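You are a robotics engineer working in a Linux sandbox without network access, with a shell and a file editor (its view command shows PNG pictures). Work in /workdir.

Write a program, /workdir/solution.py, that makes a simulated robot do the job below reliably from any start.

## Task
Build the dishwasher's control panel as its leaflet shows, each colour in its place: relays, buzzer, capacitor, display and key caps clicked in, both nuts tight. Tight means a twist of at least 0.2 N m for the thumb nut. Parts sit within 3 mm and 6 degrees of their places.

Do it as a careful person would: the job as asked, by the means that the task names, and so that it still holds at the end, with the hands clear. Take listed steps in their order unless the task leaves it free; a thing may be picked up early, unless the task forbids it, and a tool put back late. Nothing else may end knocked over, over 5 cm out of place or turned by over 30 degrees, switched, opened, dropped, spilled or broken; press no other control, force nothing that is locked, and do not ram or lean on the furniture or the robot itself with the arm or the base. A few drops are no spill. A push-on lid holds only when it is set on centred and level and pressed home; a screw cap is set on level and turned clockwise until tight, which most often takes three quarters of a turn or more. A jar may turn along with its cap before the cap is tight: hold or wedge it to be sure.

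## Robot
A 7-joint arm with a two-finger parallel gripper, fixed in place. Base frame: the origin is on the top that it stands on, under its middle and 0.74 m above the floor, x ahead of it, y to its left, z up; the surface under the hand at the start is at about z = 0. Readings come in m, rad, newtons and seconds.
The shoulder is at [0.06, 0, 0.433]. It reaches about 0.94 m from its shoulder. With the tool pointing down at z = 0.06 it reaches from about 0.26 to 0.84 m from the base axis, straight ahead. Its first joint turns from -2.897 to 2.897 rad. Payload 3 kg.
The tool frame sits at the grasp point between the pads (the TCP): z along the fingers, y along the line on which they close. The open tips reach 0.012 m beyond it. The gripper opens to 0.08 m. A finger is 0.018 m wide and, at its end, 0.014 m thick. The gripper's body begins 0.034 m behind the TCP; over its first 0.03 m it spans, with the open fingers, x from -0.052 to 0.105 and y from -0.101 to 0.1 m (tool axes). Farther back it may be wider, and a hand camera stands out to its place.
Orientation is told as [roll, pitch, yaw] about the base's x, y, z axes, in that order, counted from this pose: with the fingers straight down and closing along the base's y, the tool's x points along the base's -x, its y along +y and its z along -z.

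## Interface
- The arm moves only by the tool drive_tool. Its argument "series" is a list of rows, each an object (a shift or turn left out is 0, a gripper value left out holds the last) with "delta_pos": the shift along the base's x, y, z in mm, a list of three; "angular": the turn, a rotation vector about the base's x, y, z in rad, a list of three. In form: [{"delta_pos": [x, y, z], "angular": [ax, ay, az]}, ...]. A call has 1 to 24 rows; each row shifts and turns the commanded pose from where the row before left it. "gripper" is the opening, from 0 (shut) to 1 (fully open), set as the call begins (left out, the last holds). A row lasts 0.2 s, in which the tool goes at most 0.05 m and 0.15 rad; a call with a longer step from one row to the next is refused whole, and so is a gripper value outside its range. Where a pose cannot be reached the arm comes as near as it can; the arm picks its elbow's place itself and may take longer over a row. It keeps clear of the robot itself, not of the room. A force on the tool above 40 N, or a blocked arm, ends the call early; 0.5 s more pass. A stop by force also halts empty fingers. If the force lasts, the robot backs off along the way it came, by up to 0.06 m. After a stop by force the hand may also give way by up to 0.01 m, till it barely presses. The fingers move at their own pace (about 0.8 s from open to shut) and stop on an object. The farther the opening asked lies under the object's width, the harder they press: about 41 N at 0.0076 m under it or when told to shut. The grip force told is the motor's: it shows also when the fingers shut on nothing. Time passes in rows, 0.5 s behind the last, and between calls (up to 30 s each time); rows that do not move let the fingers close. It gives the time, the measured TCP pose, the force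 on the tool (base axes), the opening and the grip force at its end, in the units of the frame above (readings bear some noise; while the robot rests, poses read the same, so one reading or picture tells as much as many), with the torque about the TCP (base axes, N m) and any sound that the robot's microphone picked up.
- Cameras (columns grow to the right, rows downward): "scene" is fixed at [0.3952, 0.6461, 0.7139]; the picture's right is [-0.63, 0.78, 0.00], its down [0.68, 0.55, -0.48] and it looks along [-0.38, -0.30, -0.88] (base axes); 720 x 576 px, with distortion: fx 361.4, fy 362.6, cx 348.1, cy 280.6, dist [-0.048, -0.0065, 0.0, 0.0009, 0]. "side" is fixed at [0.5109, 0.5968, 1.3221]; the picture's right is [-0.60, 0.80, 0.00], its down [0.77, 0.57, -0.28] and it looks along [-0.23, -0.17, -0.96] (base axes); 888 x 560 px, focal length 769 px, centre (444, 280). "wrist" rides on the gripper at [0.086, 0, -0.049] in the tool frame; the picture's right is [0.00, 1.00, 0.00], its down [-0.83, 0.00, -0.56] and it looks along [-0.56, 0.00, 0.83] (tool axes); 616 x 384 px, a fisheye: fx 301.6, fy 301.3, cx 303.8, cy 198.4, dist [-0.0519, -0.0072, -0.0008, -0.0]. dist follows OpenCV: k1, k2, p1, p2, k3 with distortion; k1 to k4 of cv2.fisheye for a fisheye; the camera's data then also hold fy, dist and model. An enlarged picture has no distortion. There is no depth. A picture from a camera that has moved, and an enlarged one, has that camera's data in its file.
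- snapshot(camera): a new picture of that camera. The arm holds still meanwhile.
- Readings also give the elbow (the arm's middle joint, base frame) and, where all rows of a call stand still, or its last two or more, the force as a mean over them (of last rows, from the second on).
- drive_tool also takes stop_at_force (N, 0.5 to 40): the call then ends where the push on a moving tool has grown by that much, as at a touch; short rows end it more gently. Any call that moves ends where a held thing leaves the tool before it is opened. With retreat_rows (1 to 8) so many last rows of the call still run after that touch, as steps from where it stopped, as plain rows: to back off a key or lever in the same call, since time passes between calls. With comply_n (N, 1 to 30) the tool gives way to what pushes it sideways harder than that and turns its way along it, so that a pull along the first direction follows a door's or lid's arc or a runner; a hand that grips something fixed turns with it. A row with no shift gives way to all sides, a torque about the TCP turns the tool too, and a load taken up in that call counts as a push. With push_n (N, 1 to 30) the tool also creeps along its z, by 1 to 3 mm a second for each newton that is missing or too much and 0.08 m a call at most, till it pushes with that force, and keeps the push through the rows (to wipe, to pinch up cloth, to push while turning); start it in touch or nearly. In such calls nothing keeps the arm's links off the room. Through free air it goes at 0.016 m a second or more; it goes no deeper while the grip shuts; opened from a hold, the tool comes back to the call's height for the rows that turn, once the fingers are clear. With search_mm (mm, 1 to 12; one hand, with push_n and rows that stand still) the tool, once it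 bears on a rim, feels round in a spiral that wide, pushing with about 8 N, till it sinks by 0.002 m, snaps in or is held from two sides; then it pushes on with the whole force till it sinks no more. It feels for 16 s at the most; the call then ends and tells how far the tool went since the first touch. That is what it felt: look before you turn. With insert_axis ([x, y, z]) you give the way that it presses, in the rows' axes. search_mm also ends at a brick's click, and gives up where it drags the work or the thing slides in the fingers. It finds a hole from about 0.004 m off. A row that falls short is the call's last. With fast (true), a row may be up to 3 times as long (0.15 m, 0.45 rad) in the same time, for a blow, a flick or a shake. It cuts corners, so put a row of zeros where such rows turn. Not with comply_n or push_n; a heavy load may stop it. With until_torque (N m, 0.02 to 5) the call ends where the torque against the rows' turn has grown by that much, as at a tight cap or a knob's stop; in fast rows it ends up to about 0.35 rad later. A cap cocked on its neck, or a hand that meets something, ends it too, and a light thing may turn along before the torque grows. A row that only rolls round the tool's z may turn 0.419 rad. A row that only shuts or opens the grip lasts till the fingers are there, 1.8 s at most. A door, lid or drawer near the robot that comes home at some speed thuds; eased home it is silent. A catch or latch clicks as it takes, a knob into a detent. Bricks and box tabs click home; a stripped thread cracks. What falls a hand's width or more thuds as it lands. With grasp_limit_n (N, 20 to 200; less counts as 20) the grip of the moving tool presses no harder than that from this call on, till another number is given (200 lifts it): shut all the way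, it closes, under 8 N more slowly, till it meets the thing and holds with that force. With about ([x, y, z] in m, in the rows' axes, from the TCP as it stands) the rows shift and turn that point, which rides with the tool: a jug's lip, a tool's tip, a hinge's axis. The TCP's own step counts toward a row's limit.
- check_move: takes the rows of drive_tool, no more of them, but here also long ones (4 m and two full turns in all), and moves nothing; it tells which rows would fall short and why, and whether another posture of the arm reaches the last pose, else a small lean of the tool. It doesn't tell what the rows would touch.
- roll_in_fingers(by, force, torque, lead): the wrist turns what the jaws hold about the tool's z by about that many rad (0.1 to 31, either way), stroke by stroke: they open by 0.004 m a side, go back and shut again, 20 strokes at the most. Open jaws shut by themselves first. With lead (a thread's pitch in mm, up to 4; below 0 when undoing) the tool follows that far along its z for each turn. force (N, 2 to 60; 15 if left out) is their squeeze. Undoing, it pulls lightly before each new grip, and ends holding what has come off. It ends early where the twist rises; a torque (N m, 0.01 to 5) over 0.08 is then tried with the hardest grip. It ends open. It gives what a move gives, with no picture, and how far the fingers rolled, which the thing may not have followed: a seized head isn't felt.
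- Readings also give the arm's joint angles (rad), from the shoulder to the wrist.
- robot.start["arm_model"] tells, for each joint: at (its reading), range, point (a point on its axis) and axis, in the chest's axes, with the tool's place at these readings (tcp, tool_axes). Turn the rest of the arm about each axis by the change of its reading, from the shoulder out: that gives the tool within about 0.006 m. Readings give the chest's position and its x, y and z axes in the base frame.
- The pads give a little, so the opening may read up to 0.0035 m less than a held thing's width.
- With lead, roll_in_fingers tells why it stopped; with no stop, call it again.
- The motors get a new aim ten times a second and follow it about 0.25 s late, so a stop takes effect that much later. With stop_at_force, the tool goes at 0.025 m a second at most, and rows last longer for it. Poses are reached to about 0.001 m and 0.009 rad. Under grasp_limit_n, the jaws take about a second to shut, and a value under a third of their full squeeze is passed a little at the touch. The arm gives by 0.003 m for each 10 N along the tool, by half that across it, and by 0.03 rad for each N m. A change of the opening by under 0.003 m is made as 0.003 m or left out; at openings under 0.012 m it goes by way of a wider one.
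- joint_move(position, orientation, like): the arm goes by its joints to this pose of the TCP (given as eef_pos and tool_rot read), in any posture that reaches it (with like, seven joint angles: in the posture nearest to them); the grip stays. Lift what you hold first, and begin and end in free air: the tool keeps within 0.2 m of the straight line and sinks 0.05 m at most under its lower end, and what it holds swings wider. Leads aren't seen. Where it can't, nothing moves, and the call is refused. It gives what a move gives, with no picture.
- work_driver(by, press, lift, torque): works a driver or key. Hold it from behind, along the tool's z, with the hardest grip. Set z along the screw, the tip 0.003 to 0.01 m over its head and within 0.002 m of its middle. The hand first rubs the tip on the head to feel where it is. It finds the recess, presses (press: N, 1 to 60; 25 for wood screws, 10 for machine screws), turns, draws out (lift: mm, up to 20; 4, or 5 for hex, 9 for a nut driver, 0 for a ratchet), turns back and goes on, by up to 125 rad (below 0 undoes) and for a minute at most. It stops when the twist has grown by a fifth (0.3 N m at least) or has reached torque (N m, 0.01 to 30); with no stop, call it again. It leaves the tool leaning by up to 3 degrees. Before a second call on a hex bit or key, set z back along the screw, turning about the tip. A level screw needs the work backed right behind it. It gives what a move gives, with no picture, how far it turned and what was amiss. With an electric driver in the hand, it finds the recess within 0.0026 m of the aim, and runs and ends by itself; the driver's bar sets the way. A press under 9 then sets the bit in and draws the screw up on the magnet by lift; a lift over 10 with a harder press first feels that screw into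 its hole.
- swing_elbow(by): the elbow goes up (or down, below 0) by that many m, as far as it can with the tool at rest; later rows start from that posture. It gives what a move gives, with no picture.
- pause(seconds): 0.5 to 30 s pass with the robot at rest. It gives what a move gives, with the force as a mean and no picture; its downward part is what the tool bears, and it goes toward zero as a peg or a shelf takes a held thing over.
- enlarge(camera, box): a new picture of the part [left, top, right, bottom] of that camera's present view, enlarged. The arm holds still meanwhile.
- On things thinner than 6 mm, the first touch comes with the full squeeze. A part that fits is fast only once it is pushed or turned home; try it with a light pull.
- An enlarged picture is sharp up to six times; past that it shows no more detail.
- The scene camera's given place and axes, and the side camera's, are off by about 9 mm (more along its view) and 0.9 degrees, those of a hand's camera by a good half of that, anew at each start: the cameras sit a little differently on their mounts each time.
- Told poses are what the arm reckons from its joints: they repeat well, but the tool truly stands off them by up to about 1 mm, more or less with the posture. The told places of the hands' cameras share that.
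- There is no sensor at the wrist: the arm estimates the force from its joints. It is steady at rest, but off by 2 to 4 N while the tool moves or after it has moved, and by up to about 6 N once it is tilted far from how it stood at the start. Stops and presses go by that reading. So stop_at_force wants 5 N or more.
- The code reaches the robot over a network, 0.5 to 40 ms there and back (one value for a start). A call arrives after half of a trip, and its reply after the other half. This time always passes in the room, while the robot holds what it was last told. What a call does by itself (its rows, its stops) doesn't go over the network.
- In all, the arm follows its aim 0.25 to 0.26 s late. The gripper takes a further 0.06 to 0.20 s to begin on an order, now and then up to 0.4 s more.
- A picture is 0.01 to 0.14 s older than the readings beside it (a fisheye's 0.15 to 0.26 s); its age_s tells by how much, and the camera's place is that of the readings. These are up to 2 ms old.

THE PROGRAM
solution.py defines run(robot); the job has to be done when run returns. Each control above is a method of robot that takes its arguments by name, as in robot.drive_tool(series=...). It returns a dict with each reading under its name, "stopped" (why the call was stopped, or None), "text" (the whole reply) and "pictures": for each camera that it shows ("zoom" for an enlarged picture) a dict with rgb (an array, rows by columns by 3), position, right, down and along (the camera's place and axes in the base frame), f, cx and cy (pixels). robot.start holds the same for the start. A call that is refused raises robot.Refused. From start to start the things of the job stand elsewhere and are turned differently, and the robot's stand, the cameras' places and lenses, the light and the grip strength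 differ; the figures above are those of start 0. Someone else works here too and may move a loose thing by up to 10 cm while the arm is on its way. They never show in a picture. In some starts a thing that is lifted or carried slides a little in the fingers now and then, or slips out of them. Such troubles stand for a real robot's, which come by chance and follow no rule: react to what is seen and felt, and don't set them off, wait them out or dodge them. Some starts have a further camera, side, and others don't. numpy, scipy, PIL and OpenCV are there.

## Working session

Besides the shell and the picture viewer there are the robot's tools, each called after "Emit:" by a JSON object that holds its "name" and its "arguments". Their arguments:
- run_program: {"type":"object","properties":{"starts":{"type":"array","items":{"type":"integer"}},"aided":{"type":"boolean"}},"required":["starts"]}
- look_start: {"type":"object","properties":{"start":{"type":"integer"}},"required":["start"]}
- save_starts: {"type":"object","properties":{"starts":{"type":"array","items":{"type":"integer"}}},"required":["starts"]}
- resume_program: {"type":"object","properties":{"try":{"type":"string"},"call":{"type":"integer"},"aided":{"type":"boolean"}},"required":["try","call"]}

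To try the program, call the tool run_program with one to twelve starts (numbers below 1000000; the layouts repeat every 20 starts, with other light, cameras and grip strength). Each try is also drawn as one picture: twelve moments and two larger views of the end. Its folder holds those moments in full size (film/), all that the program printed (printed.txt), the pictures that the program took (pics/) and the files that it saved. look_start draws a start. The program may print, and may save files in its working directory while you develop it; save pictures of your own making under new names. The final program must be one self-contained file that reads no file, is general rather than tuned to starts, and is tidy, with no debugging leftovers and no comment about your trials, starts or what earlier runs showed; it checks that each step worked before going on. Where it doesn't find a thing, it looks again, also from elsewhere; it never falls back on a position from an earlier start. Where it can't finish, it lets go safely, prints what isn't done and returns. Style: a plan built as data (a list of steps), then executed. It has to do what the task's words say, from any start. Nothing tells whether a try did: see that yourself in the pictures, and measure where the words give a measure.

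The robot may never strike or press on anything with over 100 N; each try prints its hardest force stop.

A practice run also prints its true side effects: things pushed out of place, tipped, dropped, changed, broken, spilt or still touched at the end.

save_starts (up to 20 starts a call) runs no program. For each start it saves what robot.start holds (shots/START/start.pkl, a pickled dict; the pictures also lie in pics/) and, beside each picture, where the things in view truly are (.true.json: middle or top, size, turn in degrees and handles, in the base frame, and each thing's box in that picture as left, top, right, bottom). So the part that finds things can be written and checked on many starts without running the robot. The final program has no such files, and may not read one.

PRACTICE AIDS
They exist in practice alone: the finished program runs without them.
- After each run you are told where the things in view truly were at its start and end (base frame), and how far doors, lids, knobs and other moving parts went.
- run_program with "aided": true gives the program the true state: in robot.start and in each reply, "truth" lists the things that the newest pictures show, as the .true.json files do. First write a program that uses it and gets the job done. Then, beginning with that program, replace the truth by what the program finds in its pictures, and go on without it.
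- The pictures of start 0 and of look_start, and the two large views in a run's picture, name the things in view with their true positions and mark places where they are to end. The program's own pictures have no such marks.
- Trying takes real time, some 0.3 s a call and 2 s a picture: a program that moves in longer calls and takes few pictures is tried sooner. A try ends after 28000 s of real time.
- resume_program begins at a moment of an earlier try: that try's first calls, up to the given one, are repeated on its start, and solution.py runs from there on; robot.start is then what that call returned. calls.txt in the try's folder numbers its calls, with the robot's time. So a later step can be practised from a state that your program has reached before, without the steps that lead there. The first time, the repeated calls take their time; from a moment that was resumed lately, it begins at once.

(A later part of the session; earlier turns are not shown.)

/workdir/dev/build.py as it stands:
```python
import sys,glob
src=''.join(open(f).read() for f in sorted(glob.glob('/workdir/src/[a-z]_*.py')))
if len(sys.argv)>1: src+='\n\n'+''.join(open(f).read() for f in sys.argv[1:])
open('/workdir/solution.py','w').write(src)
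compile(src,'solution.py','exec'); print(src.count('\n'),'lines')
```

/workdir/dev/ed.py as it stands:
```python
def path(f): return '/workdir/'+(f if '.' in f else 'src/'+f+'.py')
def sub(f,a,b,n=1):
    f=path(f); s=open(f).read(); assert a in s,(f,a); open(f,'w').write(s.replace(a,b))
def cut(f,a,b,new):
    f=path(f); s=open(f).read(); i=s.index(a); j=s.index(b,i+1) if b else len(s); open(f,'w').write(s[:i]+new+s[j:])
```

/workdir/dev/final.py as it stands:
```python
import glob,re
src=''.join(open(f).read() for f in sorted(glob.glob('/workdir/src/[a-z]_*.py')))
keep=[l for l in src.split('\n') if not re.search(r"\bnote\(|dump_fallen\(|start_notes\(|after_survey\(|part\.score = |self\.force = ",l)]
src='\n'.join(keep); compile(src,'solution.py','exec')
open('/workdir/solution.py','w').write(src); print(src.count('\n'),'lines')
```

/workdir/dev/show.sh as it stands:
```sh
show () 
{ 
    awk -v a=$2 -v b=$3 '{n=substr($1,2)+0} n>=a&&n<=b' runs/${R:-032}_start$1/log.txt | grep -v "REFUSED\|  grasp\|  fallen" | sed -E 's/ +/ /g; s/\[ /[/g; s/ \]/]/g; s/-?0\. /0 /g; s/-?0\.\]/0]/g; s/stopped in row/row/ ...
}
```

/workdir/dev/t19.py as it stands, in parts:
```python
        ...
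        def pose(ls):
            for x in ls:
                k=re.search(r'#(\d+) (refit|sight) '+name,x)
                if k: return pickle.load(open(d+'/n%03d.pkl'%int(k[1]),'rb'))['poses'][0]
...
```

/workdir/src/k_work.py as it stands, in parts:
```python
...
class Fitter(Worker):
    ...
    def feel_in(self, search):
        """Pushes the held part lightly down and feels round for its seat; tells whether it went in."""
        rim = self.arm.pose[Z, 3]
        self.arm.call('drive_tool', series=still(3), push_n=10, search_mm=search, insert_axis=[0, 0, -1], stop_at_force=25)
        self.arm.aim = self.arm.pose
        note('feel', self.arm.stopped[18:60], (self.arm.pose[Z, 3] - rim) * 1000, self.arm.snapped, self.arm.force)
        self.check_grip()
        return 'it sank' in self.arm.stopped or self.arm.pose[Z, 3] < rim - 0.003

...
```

```bash
cd /workdir; export OMP_NUM_THREADS=1 OPENBLAS_NUM_THREADS=1; PYTHONPATH=dev python3 - <<'E'
from ed import *
sub('k_work',"""return 'it sank' in self.arm.stopped or self.arm.pose[Z, 3] < rim - 0.003""","""return self.arm.pose[Z, 3] < rim - 0.002""")
E
python3 dev/build.py dev/notes.py; cp -r src dev/src_043
```

```text
2168 lines
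```

Emit:
{"name": "run_program", "arguments": {"starts": [162,163,168,138,145,149,161,121], "aided": true}}

```text
start 162: the program ran to its end; ended at 2425 s after 1709 calls; force stops 2, the hardest at 57 N; side effects: none; picture: runs/043_start162/film.png
truly, at the start (base frame, m): circuit board middle [0.283, 0.623, 0.012], turned -101.0 degrees; panel fascia middle [0.218, -0.089, 0.021], turned -84.0 degrees; black relay middle [0.081, 0.359, 0.011], turned -66.0 degrees; blue relay middle [0.206, 0.454, 0.011], turned -39.0 degrees; orange relay middle [0.401, 0.697, 0.011], turned -67.0 degrees; display module middle [0.435, 0.226, 0.012], turned -68.0 degrees; round buzzer middle [0.461, 0.647, 0.008], turned -163.0 degrees; brown capacitor middle [0.459, 0.51, 0.007], turned 53.0 degrees; red key cap middle [0.347, 0.004, 0.008], turned -167.0 degrees; white key cap middle [0.346, -0.084, 0.008], turned -129.0 degrees; yellow key cap middle [0.37, 0.447, 0.008], turned 97.0 degrees; purple key cap middle [0.37, 0.199, 0.008], turned -137.0 degrees; green key cap middle [0.366, 0.148, 0.008], turned -98.0 degrees; thumb nut middle [0.423, -0.027, 0.008], turned -109.0 degrees; thumb nut middle [0.42, 0.04, 0.008], turned 168.0 degrees; panel leaflet middle [0.572, 0.25, 0.133], turned -90.0 degrees
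truly, at the end (base frame, m): circuit board middle [0.244, 0.249, 0.03], turned -90.0 degrees; panel fascia middle [0.243, 0.25, 0.045], turned -90.0 degrees; display module middle [0.221, 0.321, 0.033], turned -90.0 degrees; red key cap middle [0.221, 0.271, 0.047], turned 93.0 degrees; white key cap middle [0.221, 0.241, 0.047], turned -91.0 degrees; yellow key cap middle [0.221, 0.211, 0.047], turned -89.0 degrees; purple key cap middle [0.221, 0.181, 0.047], turned 90.0 degrees; green key cap middle [0.221, 0.151, 0.047], turned 89.0 degrees; thumb nut middle [0.239, 0.368, 0.058], turned 163.0 degrees; thumb nut middle [0.261, 0.132, 0.057], turned 69.0 degrees; panel leaflet middle [0.573, 0.25, 0.133], turned -90.0 degrees
Setback: the red key cap does not click in this way round.
Setback: the white key cap does not click in this way round.
Setback: the yellow key cap does not click in this way round.
Setback: the arm cannot go down there.
Setback: the arm cannot go down there.
Setback: the purple key cap does not click in this way round.
Setback: the green key cap does not click in this way round.
The control panel is built.

start 163: the program ran to its end; ended at 1980 s after 1323 calls; force stops 2, the hardest at 46 N; side effects: none; picture: runs/043_start163/film.png
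truly, at the start (base frame, m): circuit board middle [0.276, 0.069, 0.012], turned 156.0 degrees; panel fascia middle [-0.125, -0.333, 0.021], turned -158.0 degrees; black relay middle [0.538, -0.115, 0.011], turned -130.0 degrees; blue relay middle [0.474, 0.068, 0.011], turned -71.0 degrees; orange relay middle [0.531, -0.045, 0.011], turned -5.0 degrees; display module middle [0.301, -0.243, 0.012], turned -91.0 degrees; round buzzer middle [0.554, 0.016, 0.008], turned -166.0 degrees; brown capacitor middle [0.417, -0.021, 0.007], turned -125.0 degrees; red key cap middle [0.321, -0.172, 0.008], turned 44.0 degrees; white key cap middle [0.16, -0.38, 0.008], turned 76.0 degrees; yellow key cap middle [0.091, -0.454, 0.008], turned 144.0 degrees; purple key cap middle [0.091, -0.365, 0.008], turned 179.0 degrees; green key cap middle [0.053, -0.544, 0.008], turned -15.0 degrees; thumb nut middle [0.247, -0.281, 0.008], turned -71.0 degrees; thumb nut middle [-0.047, -0.476, 0.008], turned -99.0 degrees; panel leaflet middle [0.404, -0.404, 0.133], turned -135.0 degrees
truly, at the end (base frame, m): circuit board middle [0.172, -0.173, 0.03], turned -135.0 degrees; panel fascia middle [0.172, -0.173, 0.045], turned -135.0 degrees; black relay middle [0.253, -0.121, 0.031], turned 46.0 degrees; orange relay middle [0.211, -0.163, 0.031], turned 45.0 degrees; display module middle [0.206, -0.105, 0.033], turned -135.0 degrees; red key cap middle [0.171, -0.141, 0.047], turned 47.0 degrees; white key cap middle [0.15, -0.162, 0.047], turned 47.0 degrees; yellow key cap middle [0.129, -0.183, 0.047], turned 44.0 degrees; purple key cap middle [0.107, -0.204, 0.047], turned 44.0 degrees; green key cap middle [0.086, -0.226, 0.047], turned 47.0 degrees; thumb nut middle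 [0.101, -0.268, 0.057], turned 144.0 degrees; thumb nut middle [0.252, -0.086, 0.058], turned 125.0 degrees; panel leaflet middle [0.404, -0.404, 0.133], turned -135.0 degrees
Setback: the white key cap does not click in this way round.
Setback: the purple key cap does not click in this way round.
Setback: the green key cap does not click in this way round.
The control panel is built.

start 168: the program ran to its end; ended at 2193 s after 1476 calls; force stops 1, the hardest at 51 N; side effects: none; picture: runs/043_start168/film.png
truly, at the start (base frame, m): circuit board middle [0.274, 0.129, 0.012], turned -11.0 degrees; panel fascia middle [-0.137, -0.333, 0.021], turned -146.0 degrees; black relay middle [0.385, -0.173, 0.011], turned 128.0 degrees; blue relay middle [0.438, -0.042, 0.011], turned -81.0 degrees; orange relay middle [0.485, 0.046, 0.011], turned -171.0 degrees; display module middle [0.259, -0.241, 0.012], turned 37.0 degrees; round buzzer middle [0.329, -0.184, 0.008], turned 178.0 degrees; brown capacitor middle [0.407, -0.078, 0.007], turned -168.0 degrees; red key cap middle [-0.051, -0.515, 0.008], turned 168.0 degrees; white key cap middle [0.179, -0.308, 0.008], turned -160.0 degrees; yellow key cap middle [0.034, -0.383, 0.008], turned -133.0 degrees; purple key cap middle [0.24, -0.355, 0.008], turned -152.0 degrees; green key cap middle [0.115, -0.508, 0.008], turned -108.0 degrees; thumb nut middle [0.19, -0.573, 0.008], turned 1.0 degrees; thumb nut middle [0.129, -0.346, 0.008], turned 60.0 degrees; panel leaflet middle [0.404, -0.404, 0.133], turned -135.0 degrees
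truly, at the end (base frame, m): circuit board middle [0.172, -0.172, 0.03], turned -135.0 degrees; panel fascia middle [0.172, -0.172, 0.045], turned -135.0 degrees; black relay middle [0.253, -0.12, 0.031], turned -135.0 degrees; blue relay middle [0.232, -0.142, 0.031], turned -135.0 degrees; display module middle [0.206, -0.105, 0.033], turned -135.0 degrees; red key cap middle [0.171, -0.14, 0.047], turned 42.0 degrees; white key cap middle [0.15, -0.162, 0.047], turned 46.0 degrees; yellow key cap middle [0.129, -0.183, 0.047], turned 46.0 degrees; purple key cap middle [0.107, -0.204, 0.047], turned -135.0 degrees; green key cap middle [0.086, -0.225, 0.047], turned 48.0 degrees; thumb nut middle [0.101, -0.268, 0.057], turned -147.0 degrees; thumb nut middle [0.252, -0.086, 0.058], turned -76.0 degrees; panel leaflet middle [0.404, -0.404, 0.133], turned -135.0 degrees
Setback: the red key cap does not click in this way round.
Setback: the white key cap does not click in this way round.
Setback: the yellow key cap does not click in this way round.
Setback: the purple key cap does not click in this way round.
The control panel is built.

start 138: the program ran to its end; ended at 2282 s after 1561 calls; force stops 3, the hardest at 47 N; side effects: none; picture: runs/043_start138/film.png
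truly, at the start (base frame, m): circuit board middle [0.247, 0.072, 0.012], turned -29.0 degrees; panel fascia middle [-0.098, -0.3, 0.021], turned -118.0 degrees; black relay middle [0.301, -0.261, 0.011], turned -177.0 degrees; blue relay middle [0.501, -0.036, 0.011], turned -123.0 degrees; orange relay middle [0.272, -0.216, 0.011], turned 49.0 degrees; display module middle [0.51, 0.027, 0.012], turned -52.0 degrees; round buzzer middle [0.438, 0.132, 0.008], turned -150.0 degrees; brown capacitor middle [0.45, -0.142, 0.007], turned -124.0 degrees; red key cap middle [0.039, -0.533, 0.008], turned 92.0 degrees; white key cap middle [0.034, -0.411, 0.008], turned -163.0 degrees; yellow key cap middle [0.15, -0.334, 0.008], turned -139.0 degrees; purple key cap middle [0.189, -0.388, 0.008], turned 90.0 degrees; green key cap middle [0.004, -0.456, 0.008], turned -50.0 degrees; thumb nut middle [0.195, -0.577, 0.008], turned 38.0 degrees; thumb nut middle [0.21, -0.311, 0.008], turned -145.0 degrees; panel leaflet middle [0.404, -0.404, 0.133], turned -135.0 degrees
truly, at the end (base frame, m): circuit board middle [0.171, -0.172, 0.03], turned -135.0 degrees; panel fascia middle [0.172, -0.172, 0.045], turned -135.0 degrees; black relay middle [0.253, -0.12, 0.031], turned 45.0 degrees; blue relay middle [0.231, -0.141, 0.031], turned 45.0 degrees; orange relay middle [0.21, -0.163, 0.031], turned 45.0 degrees; display module middle [0.206, -0.105, 0.033], turned -135.0 degrees; red key cap middle [0.171, -0.14, 0.047], turned -136.0 degrees; white key cap middle [0.149, -0.161, 0.047], turned -136.0 degrees; yellow key cap middle [0.128, -0.183, 0.047], turned -136.0 degrees; purple key cap middle [0.107, -0.204, 0.047], turned 46.0 degrees; green key cap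 middle [0.086, -0.225, 0.047], turned 46.0 degrees; thumb nut middle [0.101, -0.268, 0.057], turned -104.0 degrees; thumb nut middle [0.252, -0.086, 0.058], turned 86.0 degrees; panel leaflet middle [0.41, -0.41, 0.133], turned -136.0 degrees
Setback: the red key cap does not click in this way round.
Setback: the white key cap does not click in this way round.
Setback: the yellow key cap does not click in this way round.
Setback: the purple key cap does not click in this way round.
The control panel is built.

start 145: the program ran to its end; ended at 2139 s after 1486 calls; force stops 0; side effects: none; picture: runs/043_start145/film.png
truly, at the start (base frame, m): circuit board middle [0.079, 0.507, 0.012], turned 70.0 degrees; panel fascia middle [0.215, -0.1, 0.021], turned -102.0 degrees; black relay middle [0.377, 0.475, 0.011], turned -44.0 degrees; blue relay middle [0.4, 0.391, 0.011], turned -27.0 degrees; orange relay middle [0.286, 0.557, 0.011], turned 95.0 degrees; display module middle [0.327, 0.321, 0.012], turned 105.0 degrees; round buzzer middle [0.304, 0.504, 0.008], turned 14.0 degrees; brown capacitor middle [0.163, 0.2, 0.007], turned -140.0 degrees; red key cap middle [0.373, 0.085, 0.008], turned 155.0 degrees; white key cap middle [0.418, -0.068, 0.008], turned -98.0 degrees; yellow key cap middle [0.387, 0.29, 0.008], turned 36.0 degrees; purple key cap middle [0.453, -0.018, 0.008], turned 14.0 degrees; green key cap middle [0.359, 0.195, 0.008], turned -119.0 degrees; thumb nut middle [0.418, -0.121, 0.008], turned 176.0 degrees; thumb nut middle [0.348, 0.001, 0.008], turned -92.0 degrees; panel leaflet middle [0.572, 0.25, 0.133], turned -90.0 degrees
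truly, at the end (base frame, m): circuit board middle [0.243, 0.25, 0.03], turned -90.0 degrees; panel fascia middle [0.243, 0.249, 0.045], turned -90.0 degrees; black relay middle [0.265, 0.344, 0.031], turned -91.0 degrees; blue relay middle [0.265, 0.314, 0.031], turned -90.0 degrees; orange relay middle [0.264, 0.284, 0.031], turned 89.0 degrees; display module middle [0.221, 0.322, 0.033], turned -90.0 degrees; round buzzer middle [0.264, 0.204, 0.029], turned 29.0 degrees; brown capacitor middle [0.264, 0.167, 0.031], turned 26.0 degrees; red key cap middle [0.22, 0.272, 0.047], turned 90.0 degrees; white key cap middle [0.22, 0.242, 0.047], turned -91.0 degrees; yellow key cap middle [0.22, 0.212, 0.047], turned 90.0 degrees; purple key cap middle [0.22, 0.182, 0.047], turned -90.0 degrees; green key cap middle [0.22, 0.152, 0.047], turned -91.0 degrees; thumb nut middle [0.261, 0.132, 0.057], turned 72.0 degrees; thumb nut middle [0.239, 0.368, 0.058], turned 177.0 degrees; panel leaflet middle [0.572, 0.25, 0.133], turned -90.0 degrees
Setback: the circuit board does not go into its place.
Setback: the red key cap does not click in this way round.
Setback: the white key cap does not click in this way round.
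Setback: the green key cap does not click in this way round.
The control panel is built.

start 149: the program ran to its end; ended at 2356 s after 1696 calls; force stops 0; side effects: none; picture: runs/043_start149/film.png
truly, at the start (base frame, m): circuit board middle [0.093, 0.623, 0.012], turned -57.0 degrees; panel fascia middle [0.193, -0.058, 0.021], turned -87.0 degrees; black relay middle [0.31, 0.504, 0.011], turned -37.0 degrees; blue relay middle [0.239, 0.608, 0.011], turned -14.0 degrees; orange relay middle [0.144, 0.343, 0.011], turned -166.0 degrees; display module middle [0.363, 0.185, 0.012], turned -133.0 degrees; round buzzer middle [0.434, 0.649, 0.008], turned -91.0 degrees; brown capacitor middle [0.403, 0.57, 0.007], turned 99.0 degrees; red key cap middle [0.436, 0.154, 0.008], turned 149.0 degrees; white key cap middle [0.371, -0.1, 0.008], turned 35.0 degrees; yellow key cap middle [0.372, 0.41, 0.008], turned -131.0 degrees; purple key cap middle [0.574, -0.068, 0.008], turned 68.0 degrees; green key cap middle [0.434, 0.246, 0.008], turned -125.0 degrees; thumb nut middle [0.385, 0.309, 0.008], turned -20.0 degrees; thumb nut middle [0.292, 0.016, 0.008], turned 37.0 degrees; panel leaflet middle [0.572, 0.3, 0.133], turned -90.0 degrees
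truly, at the end (base frame, m): circuit board middle [0.242, 0.299, 0.03], turned -90.0 degrees; panel fascia middle [0.242, 0.299, 0.045], turned -90.0 degrees; black relay middle [0.263, 0.393, 0.031], turned 90.0 degrees; display module middle [0.219, 0.371, 0.033], turned -90.0 degrees; red key cap middle [0.219, 0.321, 0.047], turned 90.0 degrees; white key cap middle [0.219, 0.291, 0.047], turned 93.0 degrees; yellow key cap middle [0.219, 0.261, 0.047], turned 92.0 degrees; purple key cap middle [0.219, 0.231, 0.047], turned -93.0 degrees; green key cap middle [0.219, 0.201, 0.047], turned -90.0 degrees; thumb nut middle [0.261, 0.182, 0.057], turned -117.0 degrees; thumb nut middle [0.239, 0.418, 0.058], turned -50.0 degrees; panel leaflet middle [0.572, 0.3, 0.133], turned -90.0 degrees
Setback: the red key cap does not click in this way round.
Setback: the white key cap does not click in this way round.
Setback: the yellow key cap does not click in this way round.
Setback: the purple key cap does not click in this way round.
Setback: the arm cannot go down there.
Setback: the arm cannot go down there.
Setback: the arm cannot go down there.
Setback: the arm cannot go down there.
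The control panel is built.

start 161: the program ran to its end; ended at 1920 s after 1303 calls; force stops 3, the hardest at 50 N; side effects: none; picture: runs/043_start161/film.png
truly, at the start (base frame, m): circuit board middle [0.362, 0.1, 0.012], turned -124.0 degrees; panel fascia middle [-0.1, -0.325, 0.021], turned -150.0 degrees; black relay middle [0.296, -0.231, 0.011], turned -56.0 degrees; blue relay middle [0.52, -0.204, 0.011], turned 98.0 degrees; orange relay middle [0.384, -0.161, 0.011], turned -108.0 degrees; display module middle [0.241, -0.334, 0.012], turned -35.0 degrees; round buzzer middle [0.487, 0.069, 0.008], turned 44.0 degrees; brown capacitor middle [0.516, -0.015, 0.007], turned 138.0 degrees; red key cap middle [0.084, -0.359, 0.008], turned 152.0 degrees; white key cap middle [0.173, -0.378, 0.008], turned -124.0 degrees; yellow key cap middle [0.421, -0.092, 0.008], turned -76.0 degrees; purple key cap middle [0.099, -0.419, 0.008], turned -53.0 degrees; green key cap middle [0.122, -0.519, 0.008], turned -24.0 degrees; thumb nut middle [0.006, -0.473, 0.008], turned 15.0 degrees; thumb nut middle [-0.03, -0.52, 0.008], turned -20.0 degrees; panel leaflet middle [0.37, -0.416, 0.133], turned -135.0 degrees
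truly, at the end (base frame, m): circuit board middle [0.171, -0.172, 0.03], turned -135.0 degrees; panel fascia middle [0.171, -0.172, 0.045], turned -135.0 degrees; black relay middle [0.253, -0.121, 0.031], turned 45.0 degrees; orange relay middle [0.21, -0.163, 0.031], turned -135.0 degrees; display module middle [0.206, -0.105, 0.033], turned -135.0 degrees; red key cap middle [0.171, -0.141, 0.047], turned 45.0 degrees; white key cap middle [0.15, -0.162, 0.047], turned -134.0 degrees; yellow key cap middle [0.128, -0.183, 0.047], turned 45.0 degrees; purple key cap middle [0.107, -0.204, 0.047], turned -135.0 degrees; green key cap middle [0.086, -0.225, 0.047], turned -134.0 degrees; thumb nut middle [0.252, -0.086, 0.058], turned -117.0 degrees; thumb nut middle [0.101, -0.268, 0.057], turned -160.0 degrees; panel leaflet middle [0.37, -0.416, 0.133], turned -135.0 degrees
Setback: the red key cap does not click in this way round.
Setback: the yellow key cap does not click in this way round.
The control panel is built.

start 121: the program ran to its end; ended at 2104 s after 1442 calls; force stops 2, the hardest at 45 N; side effects: none; picture: runs/043_start121/film.png
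truly, at the start (base frame, m): circuit board middle [0.362, 0.1, 0.012], turned -124.0 degrees; panel fascia middle [-0.1, -0.325, 0.021], turned -150.0 degrees; black relay middle [0.296, -0.231, 0.011], turned -56.0 degrees; blue relay middle [0.52, -0.204, 0.011], turned 98.0 degrees; orange relay middle [0.384, -0.161, 0.011], turned -108.0 degrees; display module middle [0.241, -0.334, 0.012], turned -35.0 degrees; round buzzer middle [0.487, 0.069, 0.008], turned 44.0 degrees; brown capacitor middle [0.516, -0.015, 0.007], turned 138.0 degrees; red key cap middle [0.084, -0.359, 0.008], turned 152.0 degrees; white key cap middle [0.173, -0.378, 0.008], turned -124.0 degrees; yellow key cap middle [0.421, -0.092, 0.008], turned -76.0 degrees; purple key cap middle [0.099, -0.419, 0.008], turned -53.0 degrees; green key cap middle [0.122, -0.519, 0.008], turned -24.0 degrees; thumb nut middle [0.006, -0.473, 0.008], turned 15.0 degrees; thumb nut middle [-0.03, -0.52, 0.008], turned -20.0 degrees; panel leaflet middle [0.37, -0.416, 0.133], turned -135.0 degrees
truly, at the end (base frame, m): circuit board middle [0.172, -0.172, 0.03], turned -135.0 degrees; panel fascia middle [0.173, -0.172, 0.045], turned -135.0 degrees; black relay middle [0.254, -0.12, 0.031], turned -135.0 degrees; orange relay middle [0.211, -0.163, 0.031], turned -135.0 degrees; display module middle [0.207, -0.105, 0.033], turned -135.0 degrees; red key cap middle [0.172, -0.14, 0.047], turned 45.0 degrees; white key cap middle [0.151, -0.161, 0.047], turned -135.0 degrees; yellow key cap middle [0.129, -0.182, 0.047], turned 45.0 degrees; purple key cap middle [0.108, -0.204, 0.047], turned 45.0 degrees; green key cap middle [0.087, -0.225, 0.047], turned -136.0 degrees; thumb nut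 middle [0.101, -0.268, 0.057], turned -127.0 degrees; thumb nut middle [0.252, -0.086, 0.058], turned -27.0 degrees; panel leaflet middle [0.372, -0.421, 0.133], turned -136.0 degrees
Setback: the buzzer slipped out of the fingers.
Setback: the capacitor slipped out of the fingers.
Setback: the display slipped out of the fingers.
Setback: the left nut slipped out of the fingers.
Setback: the red key cap does not click in this way round.
Setback: the yellow key cap does not click in this way round.
The control panel is built.
```

```bash
cd /workdir; . dev/show.sh; echo == 145; R=043 show 145 30 125 | cut -c1-160; echo == 149; grep -n "cannot go down" runs/043_start149/log.txt | cut -c1-40; n=$(grep "cannot go down" runs/043_start149/log.txt | head -1 | sed -E 's/^c([0-9]+).*/\1/'); R=043 show 149 $((n-60)) $((n+330)) | cut -c1-150; echo == stops; grep -h -B1 " STOP " runs/043_start*/log.txt | grep -v "left the tool" | grep -B1 " STOP " | sed -E 's/ +/ /g' | cut -c1-150
```

```text
== 145
c31 #1 refit circuit board 0.7592 [-0.7 0.2 0.1]mm [0 0 -0.2]deg
c35 grip circuit board 0.0275 0.028 [-0.1 0 0]mm [-0.2 0 0.2]deg
c44 #2 in hand circuit board 0.6785 [0.1 0.2 -0.1]mm [-0.2 0 -0.1]deg
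c47 low [-0.2 -0.1 48.4]mm [0 0.1 -0.2]deg
c48 lower circuit board 0.003 row 7: th [0.3 0.7 42.2]mm [0.4 0.1 -0.2]deg [-1.2 -2.4 -2.1]
c49 feel it sank and bears again, or is held from t -20.6 False [0 -3.5 1.7]
c50 lower circuit board 0.003 row 3: th [-1.7 -2.8 22.9]mm [7.1 2.1 0.2]deg [-1.4 -1.6 -1.6]
c51 feel it sank and bears again, or is held from t -0.1 False [-1.6 -2.7 -0.3]
c54 lower circuit board 0.003 row 5: th [-1.6 -2.6 22.7]mm [7.1 2.4 0.2]deg [1.7 -3.9 6.2]
c54 TROUBLE Setback: the circuit board does not go into its place. 105s
c63 #3 in hand circuit board 0.516 [0.8 -1.3 -0.6]mm [0 3.1 0.1]deg
c64 set down circuit board [-0.6 0.5 -0.7]mm [0.4 -0.2 -0.2]deg 3
c71 #4 refit circuit board 0.7524 [1.8 -0.9 -0.1]mm [0 0 0.4]deg
c75 grip circuit board 0.0275 0.028 [-0.2 -0.2 0.2]mm [0.1 0 0.1]deg
c81 #5 in hand circuit board 0.6873 [0 0.3 0]mm [-0.2 -0.1 0]deg
c84 low [0.1 0.2 48.6]mm [0.2 -0.1 0]deg
c85 lower circuit board 0.003 row 5: th [0.7 0.8 43.6]mm [0 -0.1 -0.3]deg [-0.2 -2.7 3.8]
c86 feel -43.4 False [-5.8 -4.9 9.5]
c87 lower circuit board 0.003 [-1. 0.6 0.2]mm [0.6 -0.2 0.8]deg [-5.6 -3.9 11.3]
c91 #6 seated circuit board 0.7781 [-0.3 0.6 0.4]mm [-0.2 -0.4 0.2]deg
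c97 #7 refit black relay 1.004 [0 0.1 0]mm [0 0 -0.1]deg
c101 grip black relay 0.0192 0.02 [-0.1 -0.2 -0.2]mm [0 -0.2 -0.3]deg
c111 #8 in hand black relay 0.8066 [0 -0.5 -0.1]mm [0 0 0]deg
c111 drift 0.7163 [-0.9 0.3]
c113 lower black relay 0.003 [0.3 -0.2 2.8]mm [0.2 0.2 0.1]deg [-0.5 1.4 0.5]
c113 down [0.3 -0.2 2.8]mm [0.2 0.2 0.1]deg False
c120 press row 19: F changed by as much [0.7 0.3 0.6]mm [0 0.1 0.2]deg [-0.9 -1.3 4.6]
c121 clicked black relay True 
== 149
372:c1471  TROUBLE Setback: the arm cann
380:c1522  TROUBLE Setback: the arm cann
388:c1569  TROUBLE Setback: the arm cann
396:c1620  TROUBLE Setback: the arm cann
c1434 #79 in hand green key cap 0.9681 [-0.1 0.1 -0.9]mm [0 0 0]deg
c1435 set down green key cap row 18: t [0 0 0.3]mm [-0.1 0.2 -0.1]deg 13
c1444 #80 refit green key cap 0.9818 [-2.9 2.6 -0.7]mm [0 0 0]deg
c1448 grip green key cap 0.0152 0.016 [-0.4 0 0.8]mm [-0.1 -0.1 -0.1]deg
c1471 TROUBLE Setback: the arm cannot go down there. 1782s
c1488 #81 in hand green key cap 0.9507 [-0.1 0.9 -0.9]mm [0 0 0]deg
c1489 set down green key cap [-0.1 -0.2 0]mm [0.2 0 0]deg 0
c1497 #82 refit green key cap 0.9853 [-0.9 -0.3 -0.1]mm [0 0 0.2]deg
c1501 grip green key cap 0.0152 0.016 [0.1 0.1 0.4]mm [0.2 0.1 0]deg
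c1522 TROUBLE Setback: the arm cannot go down there. 1823s
c1538 #83 in hand green key cap 0.9349 [0 -0.6 -0.3]mm [0 0 0]deg
c1539 set down green key cap row 19: t [0 -0.1 0.1]mm [0.1 -0.1 0.3]deg 0
c1546 #84 refit green key cap 0.9695 [-0.3 0.8 -0.1]mm [0 0 -0.1]deg
c1550 grip green key cap 0.0152 0.016 [-0.2 -0.4 0.8]mm [-0.1 0 0.1]deg
c1569 TROUBLE Setback: the arm cannot go down there. 1860s
c1588 #85 in hand green key cap 0.9761 [-0.1 -0.6 -0.4]mm [0 0 0]deg
c1589 set down green key cap row 19: t [0.3 0.7 0.3]mm [0 0 0.1]deg 0
c1596 #86 refit green key cap 0.9631 [-0.3 0 -0.4]mm [0 0 0.2]deg
c1600 grip green key cap 0.0152 0.016 [0.5 0 0.3]mm [0 0.2 0]deg
c1620 TROUBLE Setback: the arm cannot go down there. 1899s
c1643 #87 in hand green key cap 0.885 [0 -0.4 -0.4]mm [0 0 0]deg
c1644 set down green key cap [0 0 -0.2]mm [-0.1 -0.1 -0.1]deg 0
c1653 #88 refit green key cap 0.9913 [-0.1 0.9 -0.6]mm [0 0 0.3]deg
c1657 grip green key cap 0.0187 0.02 [-0.1 0 -0.1]mm [0.1 0.2 0.2]deg
c1679 #89 in hand green key cap 0.8703 [-0.1 -0.1 -1.3]mm [0 0 0]deg
c1679 drift 0.7382 [0.1 -0.8]
c1681 lower green key cap 0.008 row 13: t [0.2 0.3 15.9]mm [0 0.1 -0.1]deg [1.3 0.2 -1.1]
c1682 feel -10.7 False [0.3 0.6 6.9]
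c1683 lower green key cap 0.008 [1.8 -1.2 5.3]mm [2.1 0 -0.1]deg [0.4 0.6 7.1]
c1683 down [1.8 -1.2 5.3]mm [2.1 0 -0.1]deg False
c1691 press row 19: F changed by as much [0.4 -0.1 0.3]mm [0 0 0.2]deg [0.2 0.6 1.6]
c1692 clicked green key cap True 
c1696 PRINT The control panel is built. 1999s
== stops
c119 down [ 0.3 -0. 2.4]mm [-0. 0.1 -0. ]deg False
c127 STOP drive_tool stopped in row 13: the force on the tool passed its limit at 45 N (the readings are from after the stop); the commanded pose is n
--
c155 down [0.6 0. 1.1]mm [-0.1 0. 0.3]deg False
c164 STOP drive_tool stopped in row 12: the force on the tool passed its limit at 40 N (the readings are from after the stop); the commanded pose is n
--
c93 down [ 0.3 -0. 2.3]mm [ 0. 0. -0.]deg False
c101 STOP drive_tool stopped in row 12: the force on the tool passed its limit at 47 N (the readings are from after the stop); the commanded pose is n
--
c437 down [0.5 0.3 0.9]mm [-0.1 -0.1 -0.2]deg False
c447 STOP drive_tool stopped in row 13: the force on the tool passed its limit at 40 N (the readings are from after the stop); the commanded pose is n
--
c1112 down [ 0.3 -0.1 7.5]mm [-0. 0. -0.]deg False
c1122 STOP drive_tool stopped in row 12: the force on the tool passed its limit at 40 N (the readings are from after the stop); the commanded pose is 
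--
c155 down [0.6 0.1 1.2]mm [ 0. 0. -0.1]deg False
c164 STOP drive_tool stopped in row 12: the force on the tool passed its limit at 41 N (the readings are from after the stop); the commanded pose is n
--
c361 down [-0.7 0.4 2.8]mm [-0.3 0.1 -0.2]deg False
c371 STOP drive_tool stopped in row 10: the force on the tool passed its limit at 45 N (the readings are from after the stop); the commanded pose is n
--
c1212 down [-0.8 -0.1 3.7]mm [-0.1 0.3 0. ]deg False
c1219 STOP drive_tool stopped in row 12: the force on the tool passed its limit at 50 N (the readings are from after the stop); the commanded pose is 
--
c118 down [-0.3 -0.2 2.3]mm [-0.1 -0. -0.3]deg False
c126 STOP drive_tool stopped in row 11: the force on the tool passed its limit at 57 N (the readings are from after the stop); the commanded pose is n
--
c161 down [ 0.4 -0.3 2.5]mm [ 0.1 -0.1 -0.1]deg False
c168 STOP drive_tool stopped in row 14: the force on the tool passed its limit at 48 N (the readings are from after the stop); the commanded pose is n
--
c123 down [0.1 0.4 2.2]mm [0. 0. 0.]deg False
c130 STOP drive_tool stopped in row 13: the force on the tool passed its limit at 40 N (the readings are from after the stop); the commanded pose is n
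--
c331 down [0.1 0.3 0.5]mm [-0.2 -0. 0.1]deg False
c341 STOP drive_tool stopped in row 11: the force on the tool passed its limit at 46 N (the readings are from after the stop); the commanded pose is n
--
c77 down [ 0.4 -0.2 2.9]mm [ 0.1 -0. -0.1]deg False
c85 STOP drive_tool stopped in row 13: the force on the tool passed its limit at 51 N (the readings are from after the stop); the commanded pose is no
```

```bash
cd /workdir; export OMP_NUM_THREADS=1 OPENBLAS_NUM_THREADS=1; python3 dev/final.py; python3 dev/lint.py; grep -n "note(\|truth\|dump_\|pickle\|open(" solution.py | head; diff solution.py dev/solution_041.py; cp solution.py dev/solution_044.py
```

```text
2092 lines
unused []
undefined set()
long []
1897,1898c1897
<         """Pushes the held part lightly down and feels round for its seat; tells whether it went in."""
<         rim = self.arm.pose[Z, 3]
---
>         """Pushes the held part lightly down and feels round for its seat; tells whether something held it."""
1902c1901
<         return self.arm.pose[Z, 3] < rim - 0.002
---
>         return bool(self.arm.stopped)
1914c1913
<                     goal = shift(z=min((goal - part.pose)[Z, 3], 0)) @ part.pose
---
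>                     goal = shift(z=(goal - part.pose)[Z, 3]) @ part.pose
```

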